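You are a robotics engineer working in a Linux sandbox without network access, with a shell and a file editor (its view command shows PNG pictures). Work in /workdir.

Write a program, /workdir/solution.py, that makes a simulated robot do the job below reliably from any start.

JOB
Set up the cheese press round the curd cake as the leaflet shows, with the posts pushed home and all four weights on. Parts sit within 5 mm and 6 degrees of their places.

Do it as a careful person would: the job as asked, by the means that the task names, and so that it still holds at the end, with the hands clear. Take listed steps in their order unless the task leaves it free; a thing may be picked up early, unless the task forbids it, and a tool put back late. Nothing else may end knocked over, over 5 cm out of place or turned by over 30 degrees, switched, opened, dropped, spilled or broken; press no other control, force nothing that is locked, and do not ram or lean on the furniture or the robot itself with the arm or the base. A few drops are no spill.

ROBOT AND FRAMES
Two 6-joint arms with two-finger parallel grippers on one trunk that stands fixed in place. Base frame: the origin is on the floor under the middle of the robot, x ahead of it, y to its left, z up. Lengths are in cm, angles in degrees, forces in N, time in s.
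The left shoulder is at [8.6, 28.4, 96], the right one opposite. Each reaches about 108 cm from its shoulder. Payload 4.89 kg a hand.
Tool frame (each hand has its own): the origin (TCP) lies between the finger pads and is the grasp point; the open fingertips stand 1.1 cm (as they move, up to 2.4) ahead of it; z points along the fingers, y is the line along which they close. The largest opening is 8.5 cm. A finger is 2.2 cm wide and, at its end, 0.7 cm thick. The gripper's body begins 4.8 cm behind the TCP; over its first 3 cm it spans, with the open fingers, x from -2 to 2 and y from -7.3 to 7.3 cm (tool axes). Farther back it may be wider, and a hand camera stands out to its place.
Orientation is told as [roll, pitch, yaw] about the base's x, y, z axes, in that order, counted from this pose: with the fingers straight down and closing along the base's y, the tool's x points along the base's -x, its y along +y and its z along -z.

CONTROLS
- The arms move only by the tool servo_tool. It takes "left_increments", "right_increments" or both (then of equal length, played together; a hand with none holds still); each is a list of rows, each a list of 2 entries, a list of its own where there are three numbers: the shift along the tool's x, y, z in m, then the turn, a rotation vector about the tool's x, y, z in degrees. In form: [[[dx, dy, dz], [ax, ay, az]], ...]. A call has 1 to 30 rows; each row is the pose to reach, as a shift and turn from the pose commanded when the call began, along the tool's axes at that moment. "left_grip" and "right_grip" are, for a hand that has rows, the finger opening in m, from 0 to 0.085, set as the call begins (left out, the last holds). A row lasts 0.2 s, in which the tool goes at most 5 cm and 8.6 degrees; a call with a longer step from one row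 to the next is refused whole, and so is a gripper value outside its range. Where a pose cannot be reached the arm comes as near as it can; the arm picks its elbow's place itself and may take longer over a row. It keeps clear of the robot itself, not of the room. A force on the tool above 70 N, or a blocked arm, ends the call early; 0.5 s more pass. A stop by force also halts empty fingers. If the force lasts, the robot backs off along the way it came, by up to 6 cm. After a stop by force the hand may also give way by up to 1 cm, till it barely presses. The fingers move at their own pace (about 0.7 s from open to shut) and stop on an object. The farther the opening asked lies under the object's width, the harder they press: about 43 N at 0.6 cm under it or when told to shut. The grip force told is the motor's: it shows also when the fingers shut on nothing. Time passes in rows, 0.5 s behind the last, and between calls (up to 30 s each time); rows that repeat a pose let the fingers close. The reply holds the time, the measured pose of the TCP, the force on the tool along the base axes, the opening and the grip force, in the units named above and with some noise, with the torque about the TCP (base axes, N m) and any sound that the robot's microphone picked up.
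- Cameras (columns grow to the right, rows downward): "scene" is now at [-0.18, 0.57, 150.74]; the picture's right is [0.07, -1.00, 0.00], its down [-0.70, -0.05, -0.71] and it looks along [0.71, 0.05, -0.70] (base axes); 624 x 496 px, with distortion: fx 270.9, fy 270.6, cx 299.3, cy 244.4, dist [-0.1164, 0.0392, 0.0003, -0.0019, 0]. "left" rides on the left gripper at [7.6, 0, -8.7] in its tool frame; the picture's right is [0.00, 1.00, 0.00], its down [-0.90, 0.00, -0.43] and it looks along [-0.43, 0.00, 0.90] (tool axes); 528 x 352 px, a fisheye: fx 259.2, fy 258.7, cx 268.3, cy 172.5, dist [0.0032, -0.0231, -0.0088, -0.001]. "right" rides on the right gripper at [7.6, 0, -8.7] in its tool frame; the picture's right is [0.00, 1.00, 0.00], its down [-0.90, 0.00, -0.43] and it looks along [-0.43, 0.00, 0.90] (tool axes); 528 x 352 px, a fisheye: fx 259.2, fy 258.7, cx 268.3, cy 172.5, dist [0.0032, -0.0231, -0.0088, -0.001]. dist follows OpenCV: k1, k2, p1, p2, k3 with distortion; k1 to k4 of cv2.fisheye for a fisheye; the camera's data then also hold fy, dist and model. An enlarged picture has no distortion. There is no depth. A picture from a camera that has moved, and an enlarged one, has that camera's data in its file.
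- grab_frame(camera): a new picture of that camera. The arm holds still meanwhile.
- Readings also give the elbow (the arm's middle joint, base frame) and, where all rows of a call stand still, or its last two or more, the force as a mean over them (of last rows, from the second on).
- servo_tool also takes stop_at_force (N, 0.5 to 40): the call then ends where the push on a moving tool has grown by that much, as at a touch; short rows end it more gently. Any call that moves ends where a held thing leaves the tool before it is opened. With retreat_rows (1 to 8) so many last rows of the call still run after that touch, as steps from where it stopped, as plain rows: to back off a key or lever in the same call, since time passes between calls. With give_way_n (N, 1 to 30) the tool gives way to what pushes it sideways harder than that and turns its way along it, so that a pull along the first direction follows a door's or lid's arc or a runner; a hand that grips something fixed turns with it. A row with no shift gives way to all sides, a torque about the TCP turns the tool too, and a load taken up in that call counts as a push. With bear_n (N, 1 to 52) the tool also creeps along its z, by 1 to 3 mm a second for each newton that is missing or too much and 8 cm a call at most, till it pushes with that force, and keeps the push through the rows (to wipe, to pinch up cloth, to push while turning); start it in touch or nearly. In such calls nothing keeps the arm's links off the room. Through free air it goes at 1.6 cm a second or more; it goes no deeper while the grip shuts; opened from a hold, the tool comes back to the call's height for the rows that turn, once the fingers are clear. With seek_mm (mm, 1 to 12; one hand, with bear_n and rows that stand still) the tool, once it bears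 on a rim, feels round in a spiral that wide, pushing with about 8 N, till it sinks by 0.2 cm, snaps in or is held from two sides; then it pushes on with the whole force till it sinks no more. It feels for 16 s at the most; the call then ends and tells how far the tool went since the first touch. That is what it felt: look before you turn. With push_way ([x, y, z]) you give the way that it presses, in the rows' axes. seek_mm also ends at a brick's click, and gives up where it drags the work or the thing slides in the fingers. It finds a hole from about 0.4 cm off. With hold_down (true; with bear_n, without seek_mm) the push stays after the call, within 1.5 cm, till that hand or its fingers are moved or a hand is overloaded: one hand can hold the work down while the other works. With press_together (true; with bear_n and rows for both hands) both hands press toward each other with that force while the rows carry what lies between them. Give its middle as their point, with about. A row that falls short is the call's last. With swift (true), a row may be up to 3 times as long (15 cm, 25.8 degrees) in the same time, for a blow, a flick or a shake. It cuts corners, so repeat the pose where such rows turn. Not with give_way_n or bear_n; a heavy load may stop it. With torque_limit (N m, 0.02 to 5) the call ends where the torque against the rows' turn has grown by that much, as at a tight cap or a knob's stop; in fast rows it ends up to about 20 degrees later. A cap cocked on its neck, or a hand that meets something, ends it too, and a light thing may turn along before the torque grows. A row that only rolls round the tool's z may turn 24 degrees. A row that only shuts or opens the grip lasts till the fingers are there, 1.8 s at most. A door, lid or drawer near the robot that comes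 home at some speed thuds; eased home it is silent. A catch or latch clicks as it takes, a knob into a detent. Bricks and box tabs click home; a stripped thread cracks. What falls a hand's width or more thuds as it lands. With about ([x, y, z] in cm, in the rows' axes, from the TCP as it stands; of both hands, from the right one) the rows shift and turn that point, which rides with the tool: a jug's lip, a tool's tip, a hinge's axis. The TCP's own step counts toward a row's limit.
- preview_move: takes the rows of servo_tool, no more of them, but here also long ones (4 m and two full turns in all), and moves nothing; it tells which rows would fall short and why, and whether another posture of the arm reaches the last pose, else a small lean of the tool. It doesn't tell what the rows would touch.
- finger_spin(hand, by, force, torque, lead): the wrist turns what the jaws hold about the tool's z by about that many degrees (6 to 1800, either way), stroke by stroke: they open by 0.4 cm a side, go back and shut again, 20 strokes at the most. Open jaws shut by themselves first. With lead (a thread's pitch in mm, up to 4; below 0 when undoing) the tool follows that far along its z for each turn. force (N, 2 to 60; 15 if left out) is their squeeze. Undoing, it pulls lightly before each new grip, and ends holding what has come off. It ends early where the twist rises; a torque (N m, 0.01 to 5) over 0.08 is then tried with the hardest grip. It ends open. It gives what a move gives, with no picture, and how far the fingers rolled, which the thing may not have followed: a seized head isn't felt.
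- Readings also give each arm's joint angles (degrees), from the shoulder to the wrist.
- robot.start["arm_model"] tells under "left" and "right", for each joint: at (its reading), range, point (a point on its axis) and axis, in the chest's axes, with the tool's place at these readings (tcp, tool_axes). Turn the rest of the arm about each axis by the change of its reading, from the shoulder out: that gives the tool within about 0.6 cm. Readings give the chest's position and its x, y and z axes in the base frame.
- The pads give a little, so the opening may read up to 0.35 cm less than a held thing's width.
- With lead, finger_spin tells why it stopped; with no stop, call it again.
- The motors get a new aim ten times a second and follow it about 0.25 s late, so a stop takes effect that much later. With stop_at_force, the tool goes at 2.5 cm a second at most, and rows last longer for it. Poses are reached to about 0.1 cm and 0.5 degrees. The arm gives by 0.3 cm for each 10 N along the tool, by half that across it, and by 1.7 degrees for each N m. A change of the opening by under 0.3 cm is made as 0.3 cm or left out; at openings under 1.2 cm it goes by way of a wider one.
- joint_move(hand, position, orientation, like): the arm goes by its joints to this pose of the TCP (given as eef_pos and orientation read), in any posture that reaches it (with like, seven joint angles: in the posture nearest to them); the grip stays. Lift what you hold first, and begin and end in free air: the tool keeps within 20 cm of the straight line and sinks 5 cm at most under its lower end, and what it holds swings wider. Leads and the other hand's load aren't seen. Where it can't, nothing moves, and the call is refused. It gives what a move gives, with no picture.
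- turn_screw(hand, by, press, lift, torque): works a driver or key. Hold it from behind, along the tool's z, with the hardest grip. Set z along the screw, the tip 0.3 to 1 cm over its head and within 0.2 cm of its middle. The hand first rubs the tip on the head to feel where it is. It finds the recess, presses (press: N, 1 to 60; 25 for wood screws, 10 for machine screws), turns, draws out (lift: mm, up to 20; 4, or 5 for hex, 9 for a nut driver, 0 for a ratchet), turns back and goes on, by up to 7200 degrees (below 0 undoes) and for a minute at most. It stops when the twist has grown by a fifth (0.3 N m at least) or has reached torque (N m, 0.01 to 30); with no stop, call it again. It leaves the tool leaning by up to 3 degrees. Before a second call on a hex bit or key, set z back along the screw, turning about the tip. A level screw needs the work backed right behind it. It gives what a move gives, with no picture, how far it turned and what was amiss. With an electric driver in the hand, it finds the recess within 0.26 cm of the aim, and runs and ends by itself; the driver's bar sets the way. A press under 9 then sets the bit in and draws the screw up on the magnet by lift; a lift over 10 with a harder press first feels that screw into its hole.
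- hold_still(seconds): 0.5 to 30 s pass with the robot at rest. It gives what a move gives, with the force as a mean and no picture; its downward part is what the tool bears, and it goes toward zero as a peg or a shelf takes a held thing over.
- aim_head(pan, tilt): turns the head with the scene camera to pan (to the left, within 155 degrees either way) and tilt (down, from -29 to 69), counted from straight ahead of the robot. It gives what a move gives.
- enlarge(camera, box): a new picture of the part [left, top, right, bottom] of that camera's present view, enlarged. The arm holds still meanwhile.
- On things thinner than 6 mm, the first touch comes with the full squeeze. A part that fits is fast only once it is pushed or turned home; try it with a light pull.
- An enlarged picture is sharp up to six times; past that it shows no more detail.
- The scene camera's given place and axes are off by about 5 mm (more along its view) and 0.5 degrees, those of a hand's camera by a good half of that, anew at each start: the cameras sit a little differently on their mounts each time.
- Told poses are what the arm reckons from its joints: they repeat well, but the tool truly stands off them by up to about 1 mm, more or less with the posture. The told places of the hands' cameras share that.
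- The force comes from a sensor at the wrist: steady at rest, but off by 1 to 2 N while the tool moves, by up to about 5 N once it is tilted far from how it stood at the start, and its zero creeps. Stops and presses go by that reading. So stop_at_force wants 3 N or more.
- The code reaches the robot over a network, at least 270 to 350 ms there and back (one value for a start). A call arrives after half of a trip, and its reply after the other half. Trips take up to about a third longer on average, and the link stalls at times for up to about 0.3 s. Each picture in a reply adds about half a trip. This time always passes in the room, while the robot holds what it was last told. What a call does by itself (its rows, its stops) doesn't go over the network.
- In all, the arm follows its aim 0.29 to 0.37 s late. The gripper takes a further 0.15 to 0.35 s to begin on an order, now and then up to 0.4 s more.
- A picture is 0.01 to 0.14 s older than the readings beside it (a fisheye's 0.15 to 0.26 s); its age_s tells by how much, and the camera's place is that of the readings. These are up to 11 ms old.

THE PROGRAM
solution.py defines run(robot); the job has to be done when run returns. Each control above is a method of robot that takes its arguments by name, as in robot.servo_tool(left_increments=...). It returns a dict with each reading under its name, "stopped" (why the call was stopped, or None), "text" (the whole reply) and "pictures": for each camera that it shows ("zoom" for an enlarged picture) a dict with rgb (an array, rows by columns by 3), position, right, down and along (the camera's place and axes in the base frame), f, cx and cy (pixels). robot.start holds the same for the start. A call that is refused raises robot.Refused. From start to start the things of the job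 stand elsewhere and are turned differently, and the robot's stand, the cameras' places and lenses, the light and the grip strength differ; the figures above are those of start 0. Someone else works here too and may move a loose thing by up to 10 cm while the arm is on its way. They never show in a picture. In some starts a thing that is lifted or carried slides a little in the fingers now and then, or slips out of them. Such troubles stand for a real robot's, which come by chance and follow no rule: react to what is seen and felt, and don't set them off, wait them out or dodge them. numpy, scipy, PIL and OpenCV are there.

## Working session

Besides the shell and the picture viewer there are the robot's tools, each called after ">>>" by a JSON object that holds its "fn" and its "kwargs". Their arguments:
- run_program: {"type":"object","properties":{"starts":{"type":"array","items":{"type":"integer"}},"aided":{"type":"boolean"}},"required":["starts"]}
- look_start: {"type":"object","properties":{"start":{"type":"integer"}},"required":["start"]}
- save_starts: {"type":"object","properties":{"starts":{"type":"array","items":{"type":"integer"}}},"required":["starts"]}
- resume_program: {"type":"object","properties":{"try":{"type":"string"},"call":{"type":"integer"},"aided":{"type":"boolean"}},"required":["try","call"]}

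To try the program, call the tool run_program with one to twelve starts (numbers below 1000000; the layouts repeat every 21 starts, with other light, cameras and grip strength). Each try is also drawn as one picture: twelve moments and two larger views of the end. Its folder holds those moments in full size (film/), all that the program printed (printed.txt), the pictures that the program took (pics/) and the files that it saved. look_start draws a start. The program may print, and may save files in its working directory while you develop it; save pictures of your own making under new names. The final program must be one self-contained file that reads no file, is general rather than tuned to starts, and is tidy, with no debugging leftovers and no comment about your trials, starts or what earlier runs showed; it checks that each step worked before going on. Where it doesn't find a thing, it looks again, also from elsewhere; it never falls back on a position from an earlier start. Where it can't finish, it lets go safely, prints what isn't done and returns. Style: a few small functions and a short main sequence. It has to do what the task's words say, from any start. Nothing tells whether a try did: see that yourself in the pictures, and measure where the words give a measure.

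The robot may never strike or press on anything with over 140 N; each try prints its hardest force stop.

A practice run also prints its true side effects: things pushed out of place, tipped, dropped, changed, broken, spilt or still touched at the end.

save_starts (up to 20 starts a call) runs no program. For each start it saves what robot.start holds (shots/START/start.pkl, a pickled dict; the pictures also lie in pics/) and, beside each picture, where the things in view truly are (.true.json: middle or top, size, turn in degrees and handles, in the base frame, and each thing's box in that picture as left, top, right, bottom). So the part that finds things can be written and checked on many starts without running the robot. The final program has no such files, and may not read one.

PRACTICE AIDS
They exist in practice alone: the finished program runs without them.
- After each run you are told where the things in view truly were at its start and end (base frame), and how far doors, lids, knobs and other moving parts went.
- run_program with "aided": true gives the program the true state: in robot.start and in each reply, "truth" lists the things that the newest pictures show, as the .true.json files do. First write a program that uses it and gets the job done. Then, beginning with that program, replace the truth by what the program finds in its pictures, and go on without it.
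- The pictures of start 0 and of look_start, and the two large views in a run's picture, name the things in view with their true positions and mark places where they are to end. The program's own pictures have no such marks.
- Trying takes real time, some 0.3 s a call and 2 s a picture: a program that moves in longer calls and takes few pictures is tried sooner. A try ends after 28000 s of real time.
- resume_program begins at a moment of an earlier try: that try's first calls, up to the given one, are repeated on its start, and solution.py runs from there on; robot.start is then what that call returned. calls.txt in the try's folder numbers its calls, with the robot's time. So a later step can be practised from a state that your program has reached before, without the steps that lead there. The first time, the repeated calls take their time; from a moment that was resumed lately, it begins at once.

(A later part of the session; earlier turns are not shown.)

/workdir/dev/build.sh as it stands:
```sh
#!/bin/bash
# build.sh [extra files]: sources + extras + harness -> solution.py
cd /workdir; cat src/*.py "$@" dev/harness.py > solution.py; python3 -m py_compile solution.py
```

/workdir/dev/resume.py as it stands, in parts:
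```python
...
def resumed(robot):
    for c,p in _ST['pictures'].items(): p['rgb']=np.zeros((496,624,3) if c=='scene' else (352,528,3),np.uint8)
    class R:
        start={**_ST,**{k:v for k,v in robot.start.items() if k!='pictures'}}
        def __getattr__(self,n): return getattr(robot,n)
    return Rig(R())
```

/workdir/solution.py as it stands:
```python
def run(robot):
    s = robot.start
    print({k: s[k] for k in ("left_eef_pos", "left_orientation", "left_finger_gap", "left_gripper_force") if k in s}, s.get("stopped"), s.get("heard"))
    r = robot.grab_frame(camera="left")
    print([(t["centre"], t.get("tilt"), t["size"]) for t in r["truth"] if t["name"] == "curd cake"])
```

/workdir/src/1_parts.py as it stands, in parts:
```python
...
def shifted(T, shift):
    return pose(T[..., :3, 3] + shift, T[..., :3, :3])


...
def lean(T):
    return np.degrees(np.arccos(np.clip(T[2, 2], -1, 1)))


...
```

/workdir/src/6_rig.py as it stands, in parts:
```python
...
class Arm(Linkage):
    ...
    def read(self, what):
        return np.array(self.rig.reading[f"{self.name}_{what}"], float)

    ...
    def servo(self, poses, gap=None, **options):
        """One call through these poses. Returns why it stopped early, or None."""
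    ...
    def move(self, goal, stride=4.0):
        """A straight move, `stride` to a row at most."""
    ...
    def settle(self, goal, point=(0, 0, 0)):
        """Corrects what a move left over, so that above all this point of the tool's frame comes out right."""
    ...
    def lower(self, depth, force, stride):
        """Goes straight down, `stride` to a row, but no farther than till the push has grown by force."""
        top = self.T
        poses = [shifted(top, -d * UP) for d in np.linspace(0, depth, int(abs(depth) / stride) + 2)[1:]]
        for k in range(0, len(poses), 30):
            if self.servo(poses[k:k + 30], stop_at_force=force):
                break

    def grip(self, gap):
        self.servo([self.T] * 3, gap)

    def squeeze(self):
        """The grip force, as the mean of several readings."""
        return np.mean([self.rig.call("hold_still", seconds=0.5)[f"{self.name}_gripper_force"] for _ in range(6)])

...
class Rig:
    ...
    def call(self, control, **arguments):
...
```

>>> {"fn": "resume_program", "kwargs": {"try": "072_start83", "call": 166, "aided": true}}

```text
start 83: the program ran to its end; ended at 374 s after 1 calls; force stops 0; side effects: press curd is still touched; picture: runs/076_start83/film.png
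truly, at the start (base frame, cm): press base middle [81.5, 9.9, 76.0], turned -79.0 degrees; whey pan middle [105.0, 33.7, 75.0], turned -88.0 degrees; curd cake middle [86.0, 36.2, 76.9], turned 94.0 degrees; cheese mould middle [66.4, 31.9, 77.7], turned -136.0 degrees; follower middle [97.3, 20.0, 75.8], turned -143.0 degrees; pusher block middle [85.1, -5.5, 76.5], turned 77.0 degrees; top board middle [91.2, -20.4, 80.1], turned 96.0 degrees; large weight middle [67.9, 10.0, 75.4], turned 2.0 degrees; large weight middle [64.1, -19.2, 75.4], turned -3.0 degrees; small weight middle [77.5, -8.3, 75.0], turned -71.0 degrees; small weight middle [69.7, -32.3, 75.0], turned -93.0 degrees; press post middle [75.1, 49.2, 84.4], turned -55.0 degrees; press post middle [80.1, 52.6, 84.4], turned -55.0 degrees; press post middle [78.5, 44.3, 84.4], turned -55.0 degrees; press post middle [83.5, 47.7, 84.4], turned -55.0 degrees; post rack middle [79.3, 48.4, 76.2], turned -55.0 degrees
truly, at the end (base frame, cm): press base middle [81.5, 9.9, 76.0], turned -79.0 degrees; whey pan middle [81.5, 9.9, 78.2], turned -112.0 degrees; curd cake middle [86.1, 36.5, 76.9], turned 94.0 degrees; cheese mould middle [66.4, 31.9, 77.7], turned -136.0 degrees; follower middle [97.3, 20.0, 75.8], turned -143.0 degrees; pusher block middle [85.1, -5.5, 76.5], turned 77.0 degrees; top board middle [91.2, -20.4, 80.1], turned 96.0 degrees; large weight middle [67.9, 10.0, 75.4], turned 2.0 degrees; large weight middle [64.1, -19.2, 75.4], turned -3.0 degrees; small weight middle [77.5, -8.3, 75.0], turned -71.0 degrees; small weight middle [69.7, -32.3, 75.0], turned -93.0 degrees; press post middle [75.1, 49.2, 84.4], turned -55.0 degrees; press post middle [80.1, 52.6, 84.4], turned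 -55.0 degrees; press post middle [78.5, 44.3, 84.4], turned -55.0 degrees; press post middle [83.5, 47.7, 84.4], turned -55.0 degrees; curd saucer middle [83.1, 30.2, 74.3], turned -91.0 degrees
{'left_eef_pos': [85.88, 36.1, 78.5], 'left_orientation': [0.1, 28.3, -120.2], 'left_finger_gap': 4.8, 'left_gripper_force': 1.2} None None
[([86.1, 36.5, 76.9], 10, [5.6, 5.6, 5.0])]
```

```bash
cd /workdir; grep -l finger_spin dev/*.py; cat > dev/e15.py <<'EOF'
def run(robot):
    rig=resumed(robot); arm=min(rig.arms,key=lambda a:a.T[2,3]); h=arm.name; T0=arm.T
    def curd(): return [(t['centre'],t['tilt']) for t in rig.call('grab_frame',camera=h)['truth'] if t['name']=='curd cake'][0]
    print(curd())
    arm.grip(5.9)
    r=rig.call('finger_spin',hand=h,by=-6,force=2,lead=-0.1)
    print([l for l in r['text'].split('\n') if not l.startswith(('right','chest','head','left_j','left_elb'))])
    print(arm.squeeze(),arm.gap,curd())
EOF
dev/build.sh dev/resume.py dev/e15.py
```

```text
(no output)
```

>>> {"fn": "resume_program", "kwargs": {"try": "072_start83", "call": 89, "aided": true}}

```text
start 83: the program ran to its end; ended at 246 s after 10 calls; force stops 0; side effects: press curd broken; picture: runs/077_start83/film.png
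truly, at the start (base frame, cm): press base middle [81.5, 9.9, 76.0], turned -79.0 degrees; whey pan middle [105.0, 33.7, 75.0], turned -88.0 degrees; curd cake middle [86.0, 36.2, 76.9], turned 94.0 degrees; cheese mould middle [66.4, 31.9, 77.7], turned -136.0 degrees; follower middle [97.3, 20.0, 75.8], turned -143.0 degrees; pusher block middle [85.1, -5.5, 76.5], turned 77.0 degrees; top board middle [91.2, -20.4, 80.1], turned 96.0 degrees; large weight middle [67.9, 10.0, 75.4], turned 2.0 degrees; large weight middle [64.1, -19.2, 75.4], turned -3.0 degrees; small weight middle [77.5, -8.3, 75.0], turned -71.0 degrees; small weight middle [69.7, -32.3, 75.0], turned -93.0 degrees; press post middle [75.1, 49.2, 84.4], turned -55.0 degrees; press post middle [80.1, 52.6, 84.4], turned -55.0 degrees; press post middle [78.5, 44.3, 84.4], turned -55.0 degrees; press post middle [83.5, 47.7, 84.4], turned -55.0 degrees; post rack middle [79.3, 48.4, 76.2], turned -55.0 degrees
truly, at the end (base frame, cm): press base middle [81.5, 9.9, 76.0], turned -79.0 degrees; whey pan middle [81.5, 9.9, 78.2], turned -112.0 degrees; curd cake middle [86.3, 36.3, 76.9], turned 99.0 degrees; cheese mould middle [66.4, 31.9, 77.7], turned -136.0 degrees; follower middle [97.3, 20.0, 75.8], turned -143.0 degrees; pusher block middle [85.1, -5.5, 76.5], turned 77.0 degrees; top board middle [91.2, -20.4, 80.1], turned 96.0 degrees; large weight middle [67.9, 10.0, 75.4], turned 2.0 degrees; large weight middle [64.1, -19.2, 75.4], turned -3.0 degrees; small weight middle [77.5, -8.3, 75.0], turned -71.0 degrees; small weight middle [69.7, -32.3, 75.0], turned -93.0 degrees; press post middle [75.1, 49.2, 84.4], turned -55.0 degrees; press post middle [80.1, 52.6, 84.4], turned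 -55.0 degrees; press post middle [78.5, 44.3, 84.4], turned -55.0 degrees; press post middle [83.5, 47.7, 84.4], turned -55.0 degrees; curd saucer middle [83.1, 30.2, 74.3], turned -91.0 degrees
([86.0, 36.2, 76.9], 12)
['time_s: 237.4', 'left_eef_pos: [85.86, 36.12, 78.58]', 'left_orientation: [3.2, 28.0, -113.4]', 'left_ft_force: [-0.7, 1.1, 2.2]', 'left_mean force: [-0.85, 1.06, 2.08]', 'left_torque: [-0.28, -0.02, -0.08]', 'left_finger_gap: 4.0', 'left_gripper_force: 0.2', 'fingers rolled: -6.0', 'strokes: 1']
0.08333333333333333 4.0 ([86.3, 36.3, 76.9], 11)
```

```bash
cd /workdir && cat > dev/e16.py <<'EOF'
def run(robot):
    rig=resumed(robot); arm=min(rig.arms,key=lambda a:a.T[2,3]); h=arm.name; T0=arm.T
    def curd(): return [(t['centre'],t['tilt']) for t in rig.call('grab_frame',camera=h)['truth'] if t['name']=='curd cake'][0]
    c0=curd(); print(c0)
    for g in (5.2,5.05):
        arm.grip(7.3); T=shifted(T0,(np.array(curd()[0])-c0[0])*[1,1,0]); arm.move(shifted(T,4.2*UP),1); arm.grip(g); rig.call('hold_still',seconds=1); f0=arm.read('mean force'); o=[]
        for z in np.arange(3.8,-.01,-.38):
            st=arm.servo([shifted(T,z*UP)]*3,stop_at_force=10); rig.call('hold_still',seconds=.5)
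            f=arm.read('mean force')-f0
            o.append(f"{z:.1f}:{f[2]:.1f}/{arm.gap:.2f}/{arm.read('gripper_force')}{'!' if st else ''}")
            if f[2]>9: break
        print(g,*o,'SQ',round(arm.squeeze(),2),curd())
        arm.move(shifted(arm.T,3*UP),1); print('lifted',curd(),round(arm.squeeze(),2),arm.gap); arm.move(shifted(arm.T,-3*UP),1)
    arm.grip(7.3)
EOF
dev/build.sh dev/resume.py dev/e16.py
```

```text
(no output)
```

>>> {"fn": "resume_program", "kwargs": {"try": "072_start83", "call": 89, "aided": true}}

```text
start 83: the program ran to its end; ended at 358 s after 88 calls; force stops 0; side effects: none; picture: runs/078_start83/film.png
truly, at the start (base frame, cm): press base middle [81.5, 9.9, 76.0], turned -79.0 degrees; whey pan middle [105.0, 33.7, 75.0], turned -88.0 degrees; curd cake middle [86.0, 36.2, 76.9], turned 94.0 degrees; cheese mould middle [66.4, 31.9, 77.7], turned -136.0 degrees; follower middle [97.3, 20.0, 75.8], turned -143.0 degrees; pusher block middle [85.1, -5.5, 76.5], turned 77.0 degrees; top board middle [91.2, -20.4, 80.1], turned 96.0 degrees; large weight middle [67.9, 10.0, 75.4], turned 2.0 degrees; large weight middle [64.1, -19.2, 75.4], turned -3.0 degrees; small weight middle [77.5, -8.3, 75.0], turned -71.0 degrees; small weight middle [69.7, -32.3, 75.0], turned -93.0 degrees; press post middle [75.1, 49.2, 84.4], turned -55.0 degrees; press post middle [80.1, 52.6, 84.4], turned -55.0 degrees; press post middle [78.5, 44.3, 84.4], turned -55.0 degrees; press post middle [83.5, 47.7, 84.4], turned -55.0 degrees; post rack middle [79.3, 48.4, 76.2], turned -55.0 degrees
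truly, at the end (base frame, cm): press base middle [81.5, 9.9, 76.0], turned -79.0 degrees; whey pan middle [81.5, 9.9, 78.2], turned -112.0 degrees; curd cake middle [86.2, 37.2, 76.8], turned 93.0 degrees; cheese mould middle [66.4, 31.9, 77.7], turned -136.0 degrees; follower middle [97.3, 20.0, 75.8], turned -143.0 degrees; pusher block middle [85.1, -5.5, 76.5], turned 77.0 degrees; top board middle [91.2, -20.4, 80.1], turned 96.0 degrees; large weight middle [67.9, 10.0, 75.4], turned 2.0 degrees; large weight middle [64.1, -19.2, 75.4], turned -3.0 degrees; small weight middle [77.5, -8.3, 75.0], turned -71.0 degrees; small weight middle [69.7, -32.3, 75.0], turned -93.0 degrees; press post middle [75.1, 49.2, 84.4], turned -55.0 degrees; press post middle [80.1, 52.6, 84.4], turned -55.0 degrees; press post middle [78.5, 44.3, 84.4], turned -55.0 degrees; press post middle [83.5, 47.7, 84.4], turned -55.0 degrees; curd saucer middle [83.1, 30.1, 74.3], turned -90.0 degrees
([86.0, 36.2, 76.9], 12)
5.2 3.8:0.5/5.20/0.1 3.4:0.7/5.20/0.1 3.0:0.9/5.20/0.1 2.7:2.3/5.25/0.6 2.3:1.9/5.25/1.3 1.9:1.8/5.25/1.1 1.5:1.7/5.25/1.3 1.1:1.6/5.25/1.2 0.8:1.7/5.25/0.9 0.4:1.8/5.25/0.8 0.0:1.9/5.25/0.9 SQ 0.98 ([86.0, 36.5, 76.9], 11)
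lifted ([86.0, 36.5, 79.5], 11) 0.77 5.2
5.05 3.8:0.7/5.04/0.2 3.4:0.9/5.04/0.1 3.0:1.1/5.09/0.3 2.7:3.6/5.12/1.5 2.3:4.7/5.12/0.8 1.9:7.3/5.15/2.0 1.5:0.4/5.12/1.5 1.1:0.8/5.12/1.1 0.8:2.4/5.12/1.8 0.4:1.4/4.93/1.8 0.0:3.1/4.96/2.5 SQ 2.52 ([86.1, 37.2, 76.8], 9)
lifted ([86.2, 37.2, 79.7], 9) 1.7 4.93
```

```bash
cd /workdir && cat > dev/e17.py <<'EOF'
def run(robot):
    rig=resumed(robot); arm=min(rig.arms,key=lambda a:a.T[2,3]); h=arm.name; T0=arm.T
    def curd(): return [(np.array(t['centre']),t['tilt']) for t in rig.call('grab_frame',camera=h)['truth'] if t['name']=='curd cake'][0]
    c0=curd(); print(c0,round(180-lean(T0)))
    for g,off in ((5.35,0),(5.35,.15),(5.25,0),(5.25,-.15),(5.3,0),(5.3,.15),(5.35,0)):
        arm.grip(7.3); T=shifted(T0,(curd()[0]-c0[0])*[1,1,0]+off*T0[:3,1]); arm.move(shifted(T,4.2*UP),1); arm.settle(shifted(T,4.2*UP))
        arm.grip(g); ask=arm.gap-.24; arm.grip(ask); rig.call('hold_still',seconds=1); f0=arm.read('mean force'); o=[]; g0=arm.gap
        z0=4.2
        for z in (3.4,3.0,2.6,2.2,1.8,1.0,0):
            st=arm.servo([shifted(T,x*UP) for x in np.linspace(z0,z,int((z0-z)/.15)+2)[1:]],stop_at_force=10); z0=z
            f=arm.read('ft_force')-f0
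            o.append(f"{f[2]:.1f}/{arm.gap:.2f}{'!' if st else ''}")
            if f[2]>9: break
        sq=arm.squeeze(); a=curd(); z=arm.T[2,3]
        arm.move(shifted(arm.T,2*UP),1); rig.call('hold_still',seconds=10); b=curd()
        print(f"ask {ask:.2f} gap {g0:.2f} off {off}",*o,f'SQ {sq:.2f} slid {arm.T[2,3]-z-(b[0]-a[0])[2]:.1f}',a[1],round(arm.squeeze(),2)); arm.lower(2,4,.2)
    arm.grip(7.3)
EOF
dev/build.sh dev/resume.py dev/e17.py; for s in 50 56; do grep -n "STEP curd" -A12 runs/067_start$s/log.txt | grep -E "close_look|grip" | head -4 | cut -c1-170; done
```

```text
99-[89 246.3]    . l 3 [44.0, 48.01, 112.05] [-0.2, -0.1, 90.8] F [0.38, 0.43, 0.61] gap 7.32 0.1 {'left_grip': 0.073} 
102-[92 252.8]    look 32 left close_look<approach 446
103-[92 252.8] close_look curd [0.05 0.01 0.01] curd ev81
106-[95 259.3]    look 33 left close_look<take 221
92-[82 219.3]    . r 3 [44.02, -48.01, 111.99] [-0.3, -0.1, 167.2] F [-0.22, 0.2, 0.17] gap 7.29 0.0 {'right_grip': 0.073} 
95-[85 226.4]    look 32 right close_look<approach 316
96-[85 226.4] close_look curd [0.04 0.05 0.  ] curd ev81
100-[89 234.2]    look 33 right close_look<take 186
```

>>> {"fn": "resume_program", "kwargs": {"try": "072_start83", "call": 89, "aided": true}}

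```text
start 83: the program ran to its end; ended at 614 s after 211 calls; force stops 0; side effects: none; picture: runs/079_start83/film.png
truly, at the start (base frame, cm): press base middle [81.5, 9.9, 76.0], turned -79.0 degrees; whey pan middle [105.0, 33.7, 75.0], turned -88.0 degrees; curd cake middle [86.0, 36.2, 76.9], turned 94.0 degrees; cheese mould middle [66.4, 31.9, 77.7], turned -136.0 degrees; follower middle [97.3, 20.0, 75.8], turned -143.0 degrees; pusher block middle [85.1, -5.5, 76.5], turned 77.0 degrees; top board middle [91.2, -20.4, 80.1], turned 96.0 degrees; large weight middle [67.9, 10.0, 75.4], turned 2.0 degrees; large weight middle [64.1, -19.2, 75.4], turned -3.0 degrees; small weight middle [77.5, -8.3, 75.0], turned -71.0 degrees; small weight middle [69.7, -32.3, 75.0], turned -93.0 degrees; press post middle [75.1, 49.2, 84.4], turned -55.0 degrees; press post middle [80.1, 52.6, 84.4], turned -55.0 degrees; press post middle [78.5, 44.3, 84.4], turned -55.0 degrees; press post middle [83.5, 47.7, 84.4], turned -55.0 degrees; post rack middle [79.3, 48.4, 76.2], turned -55.0 degrees
truly, at the end (base frame, cm): press base middle [81.5, 9.9, 76.0], turned -79.0 degrees; whey pan middle [81.5, 9.9, 78.2], turned -112.0 degrees; curd cake middle [86.3, 37.7, 76.5], turned 94.0 degrees; cheese mould middle [66.4, 31.9, 77.7], turned -136.0 degrees; follower middle [97.3, 20.0, 75.8], turned -143.0 degrees; pusher block middle [85.1, -5.5, 76.5], turned 77.0 degrees; top board middle [91.2, -20.4, 80.1], turned 96.0 degrees; large weight middle [67.9, 10.0, 75.4], turned 2.0 degrees; large weight middle [64.1, -19.2, 75.4], turned -3.0 degrees; small weight middle [77.5, -8.3, 75.0], turned -71.0 degrees; small weight middle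 [69.7, -32.3, 75.0], turned -93.0 degrees; press post middle [75.1, 49.2, 84.4], turned -55.0 degrees; press post middle [80.1, 52.6, 84.4], turned -55.0 degrees; press post middle [78.5, 44.3, 84.4], turned -55.0 degrees; press post middle [83.5, 47.7, 84.4], turned -55.0 degrees; curd saucer middle [83.2, 30.1, 74.3], turned -89.0 degrees
(array([86. , 36.2, 76.9]), 12) 28
ask 5.17 gap 5.12 off 0 1.0/5.09 1.3/5.12 4.2/5.15 5.9/5.15 4.1/5.25 2.6/5.15 2.5/5.20 SQ 1.33 slid 0.1 10 1.12
ask 5.12 gap 5.04 off 0.15 0.5/5.04 1.3/5.04 3.3/5.09 7.1/5.20 2.4/5.12 2.6/5.12 3.2/5.12 SQ 1.45 slid 0.1 9 0.98
ask 5.04 gap 4.99 off 0 0.8/4.99 2.5/4.99 4.3/5.04 6.8/5.09 10.5/5.12 SQ 3.08 slid 0.9 10 0.03
ask 5.07 gap 4.99 off -0.15 0.2/4.99 1.2/5.04 3.7/5.04 5.6/5.09 9.3/5.12 SQ 3.02 slid 1.0 10 0.0
ask 5.07 gap 5.04 off 0 0.5/5.04 1.9/5.04 3.9/5.09 6.4/5.09 9.0/5.12 SQ 3.32 slid 1.0 9 0.07
ask 5.12 gap 5.04 off 0.15 0.7/5.04 1.9/5.09 3.6/5.09 4.4/5.15 3.1/5.12 2.2/5.12 3.4/5.12 SQ 1.80 slid -0.1 8 0.98
ask 5.17 gap 5.09 off 0 0.5/5.09 0.5/5.09 1.9/5.09 4.4/5.15 2.6/5.15 2.6/5.15 3.5/5.15 SQ 1.43 slid 0.0 0 0.88
```

>>> {"fn": "resume_program", "kwargs": {"try": "067_start56", "call": 91, "aided": true}}

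```text
start 56: the program ran to its end; ended at 438 s after 116 calls; force stops 0; side effects: none; picture: runs/080_start56/film.png
truly, at the start (base frame, cm): press base middle [91.6, -14.0, 76.0], turned -133.0 degrees; whey pan middle [71.3, 26.0, 75.0], turned -69.0 degrees; curd cake middle [88.8, 11.7, 76.9], turned -41.0 degrees; cheese mould middle [101.9, 22.0, 77.7], turned 105.0 degrees; follower middle [71.0, 6.6, 75.8], turned -12.0 degrees; pusher block middle [72.8, -8.8, 76.5], turned 34.0 degrees; top board middle [89.5, -38.0, 80.1], turned 12.0 degrees; large weight middle [72.6, -24.3, 75.4], turned -61.0 degrees; large weight middle [68.7, -37.3, 75.4], turned -145.0 degrees; small weight middle [90.9, -58.3, 75.0], turned -8.0 degrees; small weight middle [70.5, -52.7, 75.0], turned -48.0 degrees; press post middle [84.0, 32.0, 84.4], turned -90.0 degrees; press post middle [90.0, 32.0, 84.4], turned -90.0 degrees; press post middle [84.0, 26.0, 84.4], turned -90.0 degrees; press post middle [90.0, 26.0, 84.4], turned -90.0 degrees
truly, at the end (base frame, cm): press base middle [91.6, -14.0, 76.0], turned -133.0 degrees; whey pan middle [91.5, -14.0, 78.2], turned -103.0 degrees; curd cake middle [89.3, 11.9, 76.8], turned -38.0 degrees; cheese mould middle [101.9, 22.0, 77.7], turned 105.0 degrees; follower middle [71.0, 6.6, 75.8], turned -12.0 degrees; pusher block middle [72.8, -8.8, 76.5], turned 34.0 degrees; top board middle [89.5, -38.0, 80.1], turned 12.0 degrees; large weight middle [72.6, -24.3, 75.4], turned -61.0 degrees; large weight middle [68.7, -37.3, 75.4], turned -145.0 degrees; small weight middle [90.9, -58.3, 75.0], turned -8.0 degrees; small weight middle [70.5, -52.7, 75.0], turned -48.0 degrees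; press post middle [84.0, 32.0, 84.4], turned -90.0 degrees; press post middle [90.0, 32.0, 84.4], turned -90.0 degrees; press post middle [84.0, 26.0, 84.4], turned -90.0 degrees; press post middle [90.0, 26.0, 84.4], turned -90.0 degrees; curd saucer middle [82.7, 7.9, 74.3], turned -87.0 degrees
(array([88.8, 11.7, 76.9]), 10) 30
ask 5.16 gap 5.08 off 0 0.7/5.08 0.4/5.08 3.2/5.17 6.3/5.21 8.2/5.25 3.1/5.21 2.3/5.17 SQ 1.32 slid 0.5 9 0.95
ask 5.07 gap 5.04 off 0.15 0.7/5.04 2.3/5.04 3.3/5.08 6.2/5.12 8.7/5.17 2.7/5.08 2.2/5.08 SQ 1.62 slid -0.0 9 1.55
ask 5.01 gap 4.91 off 0 0.4/4.96 0.9/4.96 3.7/5.00 7.5/5.04 9.6/5.12 SQ 3.65 slid 1.0 5 0.08
Traceback (most recent call last):
  File "solution.py", line 1509, in run
    try: _run(robot)
         ~~~~^^^^^^^
  File "solution.py", line 1473, in run
    arm.move(shifted(arm.T,2*UP),1); rig.call('hold_still',seconds=10); b=curd()
    ~~~~~~~~^^^^^^^^^^^^^^^^^^^^^^^
  File "solution.py", line 866, in move
    raise Trouble(f"the {self.name} arm did not get to its goal: {stopped}")
<run_path>.Trouble: the right arm did not get to its goal: stopped in row 3 (right hand): the held thing left the tool; the commanded pose is now the measured one
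```

```bash
cd /workdir; cat > dev/e18.py <<'EOF'
def run(robot):
    rig=resumed(robot); arm=min(rig.arms,key=lambda a:a.T[2,3]); h=arm.name; T0=arm.T
    def curd(): return np.array([t['centre'] for t in rig.call('grab_frame',camera=h)['truth'] if t['name']=='curd cake'][0])
    def ask(g,n=3):
        t=rig.reading['time_s']
        r=rig.call('servo_tool',**{h+'_increments':[[[0,0,0],[0,0,0]]]*n,h+'_grip':g/100})
        f=r[h+'_gripper_force']
        return f"{r[h+'_finger_gap']:.2f}({f}){'!' if r['stopped'] or f>4 else ''}"
    c0=curd(); res={}
    for k in range(4):
        for s in (5.6,5.8,6.0,6.2,6.4,6.6,6.9,7.5,8.5):
            ask(7.2); arm.settle(shifted(T0,(curd()-c0)*[1,1,0])); ask(s); rig.call('hold_still',seconds=1)
            res.setdefault(s,[]).append(ask(5.04))
    for d,v in res.items(): print(d,*v)
    ask(7)
EOF
dev/build.sh dev/resume.py dev/e18.py
```

```text
(no output)
```

>>> {"fn": "resume_program", "kwargs": {"try": "072_start83", "call": 89, "aided": true}}

```text
start 83: the program ran to its end; ended at 613 s after 241 calls; force stops 0; side effects: none; picture: runs/081_start83/film.png
truly, at the start (base frame, cm): press base middle [81.5, 9.9, 76.0], turned -79.0 degrees; whey pan middle [105.0, 33.7, 75.0], turned -88.0 degrees; curd cake middle [86.0, 36.2, 76.9], turned 94.0 degrees; cheese mould middle [66.4, 31.9, 77.7], turned -136.0 degrees; follower middle [97.3, 20.0, 75.8], turned -143.0 degrees; pusher block middle [85.1, -5.5, 76.5], turned 77.0 degrees; top board middle [91.2, -20.4, 80.1], turned 96.0 degrees; large weight middle [67.9, 10.0, 75.4], turned 2.0 degrees; large weight middle [64.1, -19.2, 75.4], turned -3.0 degrees; small weight middle [77.5, -8.3, 75.0], turned -71.0 degrees; small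 weight middle [69.7, -32.3, 75.0], turned -93.0 degrees; press post middle [75.1, 49.2, 84.4], turned -55.0 degrees; press post middle [80.1, 52.6, 84.4], turned -55.0 degrees; press post middle [78.5, 44.3, 84.4], turned -55.0 degrees; press post middle [83.5, 47.7, 84.4], turned -55.0 degrees; post rack middle [79.3, 48.4, 76.2], turned -55.0 degrees
truly, at the end (base frame, cm): press base middle [81.5, 9.9, 76.0], turned -79.0 degrees; whey pan middle [81.5, 9.9, 78.2], turned -112.0 degrees; curd cake middle [83.2, 39.2, 76.5], turned 94.0 degrees; cheese mould middle [66.4, 31.9, 77.7], turned -136.0 degrees; follower middle [97.3, 20.0, 75.8], turned -143.0 degrees; pusher block middle [85.1, -5.5, 76.5], turned 77.0 degrees; top board middle [91.2, -20.4, 80.1], turned 96.0 degrees; large weight middle [67.9, 10.0, 75.4], turned 2.0 degrees; large weight middle [64.1, -19.2, 75.4], turned -3.0 degrees; small weight middle [77.5, -8.3, 75.0], turned -71.0 degrees; small weight middle [69.7, -32.3, 75.0], turned -93.0 degrees; press post middle [74.7, 49.9, 84.4], turned -59.0 degrees; press post middle [79.8, 53.1, 84.4], turned -59.0 degrees; press post middle [77.8, 44.8, 84.4], turned -59.0 degrees; press post middle [82.9, 47.9, 84.4], turned -59.0 degrees; curd saucer middle [83.1, 30.1, 74.3], turned -91.0 degrees
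5.6 4.93(2.3) 5.12(1.4)! 5.09(1.5) 5.09(1.5)
5.8 4.88(2.5) 4.99(1.7) 5.12(1.0)! 4.96(1.9)
6.0 4.99(2.0) 5.15(3.2)! 5.09(1.5) 5.12(0.9)!
6.2 5.09(1.2)! 5.15(0.6)! 4.93(2.1) 4.93(1.9)
6.4 4.88(2.1) 5.09(1.5) 5.09(1.1) 4.93(1.9)
6.6 4.93(2.0) 5.09(0.9)! 5.12(1.2)! 5.09(1.6)
6.9 5.09(1.4) 5.09(1.8)! 5.09(1.3) 4.96(1.1)
7.5 5.15(1.5)! 5.12(1.4)! 5.12(0.9)! 5.12(1.5)!
8.5 5.12(1.6)! 4.93(1.5) 4.93(2.0) 4.93(1.7)
```

>>> {"fn": "resume_program", "kwargs": {"try": "067_start56", "call": 91, "aided": true}}

```text
start 56: the program ran to its end; ended at 604 s after 229 calls; force stops 0; side effects: none; picture: runs/082_start56/film.png
truly, at the start (base frame, cm): press base middle [91.6, -14.0, 76.0], turned -133.0 degrees; whey pan middle [71.3, 26.0, 75.0], turned -69.0 degrees; curd cake middle [88.8, 11.7, 76.9], turned -41.0 degrees; cheese mould middle [101.9, 22.0, 77.7], turned 105.0 degrees; follower middle [71.0, 6.6, 75.8], turned -12.0 degrees; pusher block middle [72.8, -8.8, 76.5], turned 34.0 degrees; top board middle [89.5, -38.0, 80.1], turned 12.0 degrees; large weight middle [72.6, -24.3, 75.4], turned -61.0 degrees; large weight middle [68.7, -37.3, 75.4], turned -145.0 degrees; small weight middle [90.9, -58.3, 75.0], turned -8.0 degrees; small weight middle [70.5, -52.7, 75.0], turned -48.0 degrees; press post middle [84.0, 32.0, 84.4], turned -90.0 degrees; press post middle [90.0, 32.0, 84.4], turned -90.0 degrees; press post middle [84.0, 26.0, 84.4], turned -90.0 degrees; press post middle [90.0, 26.0, 84.4], turned -90.0 degrees
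truly, at the end (base frame, cm): press base middle [91.6, -14.0, 76.0], turned -133.0 degrees; whey pan middle [91.5, -14.0, 78.2], turned -103.0 degrees; curd cake middle [89.9, 12.0, 76.5], turned -37.0 degrees; cheese mould middle [101.9, 22.0, 77.7], turned 105.0 degrees; follower middle [71.0, 6.6, 75.8], turned -12.0 degrees; pusher block middle [72.8, -8.8, 76.5], turned 34.0 degrees; top board middle [89.5, -38.0, 80.1], turned 12.0 degrees; large weight middle [72.6, -24.3, 75.4], turned -61.0 degrees; large weight middle [68.7, -37.3, 75.4], turned -145.0 degrees; small weight middle [90.9, -58.3, 75.0], turned -8.0 degrees; small weight middle [70.5, -52.7, 75.0], turned -48.0 degrees; press post middle [84.0, 32.0, 84.4], turned -90.0 degrees; press post middle [90.0, 32.0, 84.4], turned -90.0 degrees; press post middle [84.0, 26.0, 84.4], turned -90.0 degrees; press post middle [90.0, 26.0, 84.4], turned -90.0 degrees; curd saucer middle [82.7, 7.9, 74.3], turned -86.0 degrees
5.6 4.91(2.8) 5.08(0.8) 5.17(1.4)! 5.08(1.1)
5.8 4.87(3.0) 4.91(2.3) 5.08(1.0) 5.00(1.8)
6.0 4.91(3.1) 5.17(1.2)! 5.17(1.5)! 4.91(2.2)
6.2 4.91(3.0) 5.17(0.6)! 5.12(1.3) 5.08(1.1)
6.4 4.96(2.1) 4.91(2.1) 4.91(2.3) 4.91(2.9)
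6.6 5.12(2.0) 5.17(0.6)! 5.08(1.8) 5.08(1.3)
6.9 4.91(2.4) 5.08(1.2) 4.91(2.3) 5.17(1.3)!
7.5 5.12(1.6) 4.91(1.7) 5.08(1.7) 4.91(2.6)
8.5 4.91(2.2) 5.08(1.4) 4.91(2.3) 5.08(1.7)
```

```bash
cd /workdir && cp bak/solution_072.py solution.py && cat src/*.py | diff - solution.py && echo same && wc -l src/*.py && grep -n "grip_softly" -r src && sed -n 1,400p src/6_rig.py
```

```text
same
  209 src/1_parts.py
  158 src/2_view.py
  203 src/3_find.py
   87 src/4_arm.py
  153 src/5_plan.py
  173 src/6_rig.py
  214 src/7_bench.py
  254 src/8_job.py
 1451 total
src/6_rig.py:93:    def grip_softly(self, width):
src/8_job.py:101:            arm.grip_softly(width)


# ---------------------------------------------------------------- driving the robot

CAMERA_PLACE = np.array([7.6, 0.0, -8.65])
CAMERA_AXES = np.array([[0, -0.903, -0.43], [1, 0, 0], [0, -0.43, 0.903]])


def eased(distance, angle, stride):
    """Shares of a straight move, one to a row, that start and end slowly."""
    for count in itertools.count(1):
        speeds = np.minimum(np.minimum(np.arange(1, count + 1), np.arange(count, 0, -1)), 3)
        if max(distance / stride, angle / 7.5) * speeds.max() <= speeds.sum():
            return np.cumsum(speeds) / speeds.sum()


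class Arm(Linkage):
    def __init__(self, rig, name):
        super().__init__(rig.reading["arm_model"][name], np.array(rig.reading["chest position"]))
        self.rig, self.name = rig, name
        self.home = np.array([44.0, np.sign(self.origin[1]) * 48, 112.0])

    def read(self, what):
        return np.array(self.rig.reading[f"{self.name}_{what}"], float)

    @property
    def T(self):
        return pose(self.read("eef_pos"), turn("xyz", self.read("orientation")) @ FINGERS_DOWN)

    @property
    def gap(self):
        return float(self.read("finger_gap"))

    def roll(self, T=None):
        """The last joint's angle at a tool pose, or now."""
        return self.solve((self.T if T is None else T)[None])[1][0]

    def servo(self, poses, gap=None, **options):
        """One call through these poses. Returns why it stopped early, or None."""
        steps = np.linalg.inv(self.T) @ np.array(poses)
        turns = Rotation.from_matrix(steps[:, :3, :3]).as_rotvec(degrees=True)
        options[f"{self.name}_increments"] = np.stack([steps[:, :3, 3] / 100, turns], 1).tolist()
        if gap is not None:
            options[f"{self.name}_grip"] = gap / 100
        return self.rig.call("servo_tool", **options)["stopped"]

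    def move(self, goal, stride=4.0):
        """A straight move, `stride` to a row at most."""
        for _ in range(12):
            poses = between(self.T, goal, [*eased(*separation(self.T, goal), stride), 1])
            stopped = self.servo(poses[:30])
            if not stopped and len(poses) <= 30:
                return
            if stopped and not ("left the tool" in stopped and self.holds()):
                break
        raise Trouble(f"the {self.name} arm did not get to its goal: {stopped}")

    def travel(self, way, stride=4.0):
        for goal in way:
            self.move(goal, stride)

    def rise(self, height):
        self.move(shifted(self.T, height * UP), 1.2)

    def settle(self, goal, point=(0, 0, 0)):
        """Corrects what a move left over, so that above all this point of the tool's frame comes out right."""
        if separation(self.T, goal)[1] > 0.8:
            self.move(goal, 2.0)
        for _ in range(3):
            error = apply(goal, point) - apply(self.T, point)
            if np.linalg.norm(error) > 0.07:
                self.move(shifted(self.T, error), 2.0)

    def lower(self, depth, force, stride):
        """Goes straight down, `stride` to a row, but no farther than till the push has grown by force."""
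        top = self.T
        poses = [shifted(top, -d * UP) for d in np.linspace(0, depth, int(abs(depth) / stride) + 2)[1:]]
        for k in range(0, len(poses), 30):
            if self.servo(poses[k:k + 30], stop_at_force=force):
                break

    def grip(self, gap):
        self.servo([self.T] * 3, gap)

    def squeeze(self):
        """The grip force, as the mean of several readings."""
        return np.mean([self.rig.call("hold_still", seconds=0.5)[f"{self.name}_gripper_force"] for _ in range(6)])

    def holds(self):
        """Whether the fingers press on something; a weak reading is checked by further ones."""
        return self.gap > 0.15 and (self.read("gripper_force") > 0.8 or self.squeeze() > 0.5)

    def grip_softly(self, width):
        """Closes on something soft till it is just held.

        Jaws that stall short of the opening asked squeeze hard. So each step asks for a little less than their
        least change of 0.3, and a grip that ends too loose is opened and made anew, a little tighter.
        """
        for start in width + np.array([0.2, 0.2, 0.1, 0.1, 0, 0, -0.1]):
            self.grip(width + 1)
            self.grip(start)
            for _ in range(3):
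                self.grip(self.gap - 0.25)
                self.rig.call("hold_still", seconds=2)
            if self.squeeze() > 1.4:
                return

    def parked(self, roll):
        """The home pose, fingers down, with the last joint at this angle."""
        T = pose(self.home, FINGERS_DOWN)
        return T @ pose([0, 0, 0], turn("z", roll - self.roll(T)))

    def roll_to(self, roll):
        stages = np.linspace(self.roll(), roll, int(abs(roll - self.roll()) / 150) + 2)[1:]
        self.travel([self.parked(stage) for stage in stages])

    def watch(self, point):
        """From home, turns the camera on the point, so that it sees it from the side."""
        way = point - self.home
        T = pose(self.home, turn("ZY", [np.degrees(np.arctan2(way[1], way[0])), -45]) @ FINGERS_DOWN)
        if separation(self.T, T)[1] > 5:
            self.roll_to(self.roll(T))
            self.move(T)


class Rig:
    """The robot: its arms, its cameras and its newest readings."""

    def __init__(self, robot):
        self.robot, self.reading = robot, dict(robot.start)
        self.arms = [Arm(self, "left"), Arm(self, "right")]
        self.mounts = {name: np.zeros(6) for name in ("left", "right", "scene")}
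        self.lenses, self.snaps = dict(robot.start["pictures"]), 0

    def call(self, control, **arguments):
        try:
            reply = getattr(self.robot, control)(**arguments)
        except self.robot.Refused as refusal:
            raise Trouble(f"{control} was refused: {refusal}") from refusal
        self.reading.update(reply)
        self.snaps += "snap" in str(reply.get("heard"))
        return reply

    def view(self, camera, picture):
        balls = []
        for arm in self.arms:
            centres, radii = arm.balls(arm.T[None], hand_balls(arm.gap), padded=False)
            balls.append(np.c_[centres[0], radii + 0.15])
            if arm.name == camera:
                picture = {**picture, "position": apply(arm.T, CAMERA_PLACE)}
        return View(picture, self.mounts[camera], np.vstack(balls))

    def sight(self, camera):
        """What the camera takes in as it stands now, without a new picture."""
        picture = self.lenses[camera]
        for arm in self.arms:
            if arm.name == camera:
                picture = {**picture, **dict(zip(("right", "down", "along"), (arm.T[:3, :3] @ CAMERA_AXES).T))}
        return self.view(camera, picture)

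    def aim_head(self, pan, tilt):
        self.call("aim_head", pan=pan, tilt=tilt)
        self.lenses["scene"] = self.call("grab_frame", camera="scene")["pictures"]["scene"]

    def look(self, camera, points):
        """An enlarged picture that holds these points as far as the camera takes them in."""
        sight = self.sight(camera)
        size = np.array(sight.rgb.shape[1::-1])
        uv = sight.project(np.asarray(points))
        half = np.clip(np.ptp(uv, axis=0) / 2 + 5, size / 11, size * [0.38, 0.5])
        middle = np.clip((uv.min(0) + uv.max(0)) / 2, half + size * [0.06, 0], size * [0.94, 1] - half)
        box = [int(v) for v in (*(middle - half), *(middle + half))]
        return self.view(camera, self.call("enlarge", camera=camera, box=box)["pictures"]["zoom"])
```

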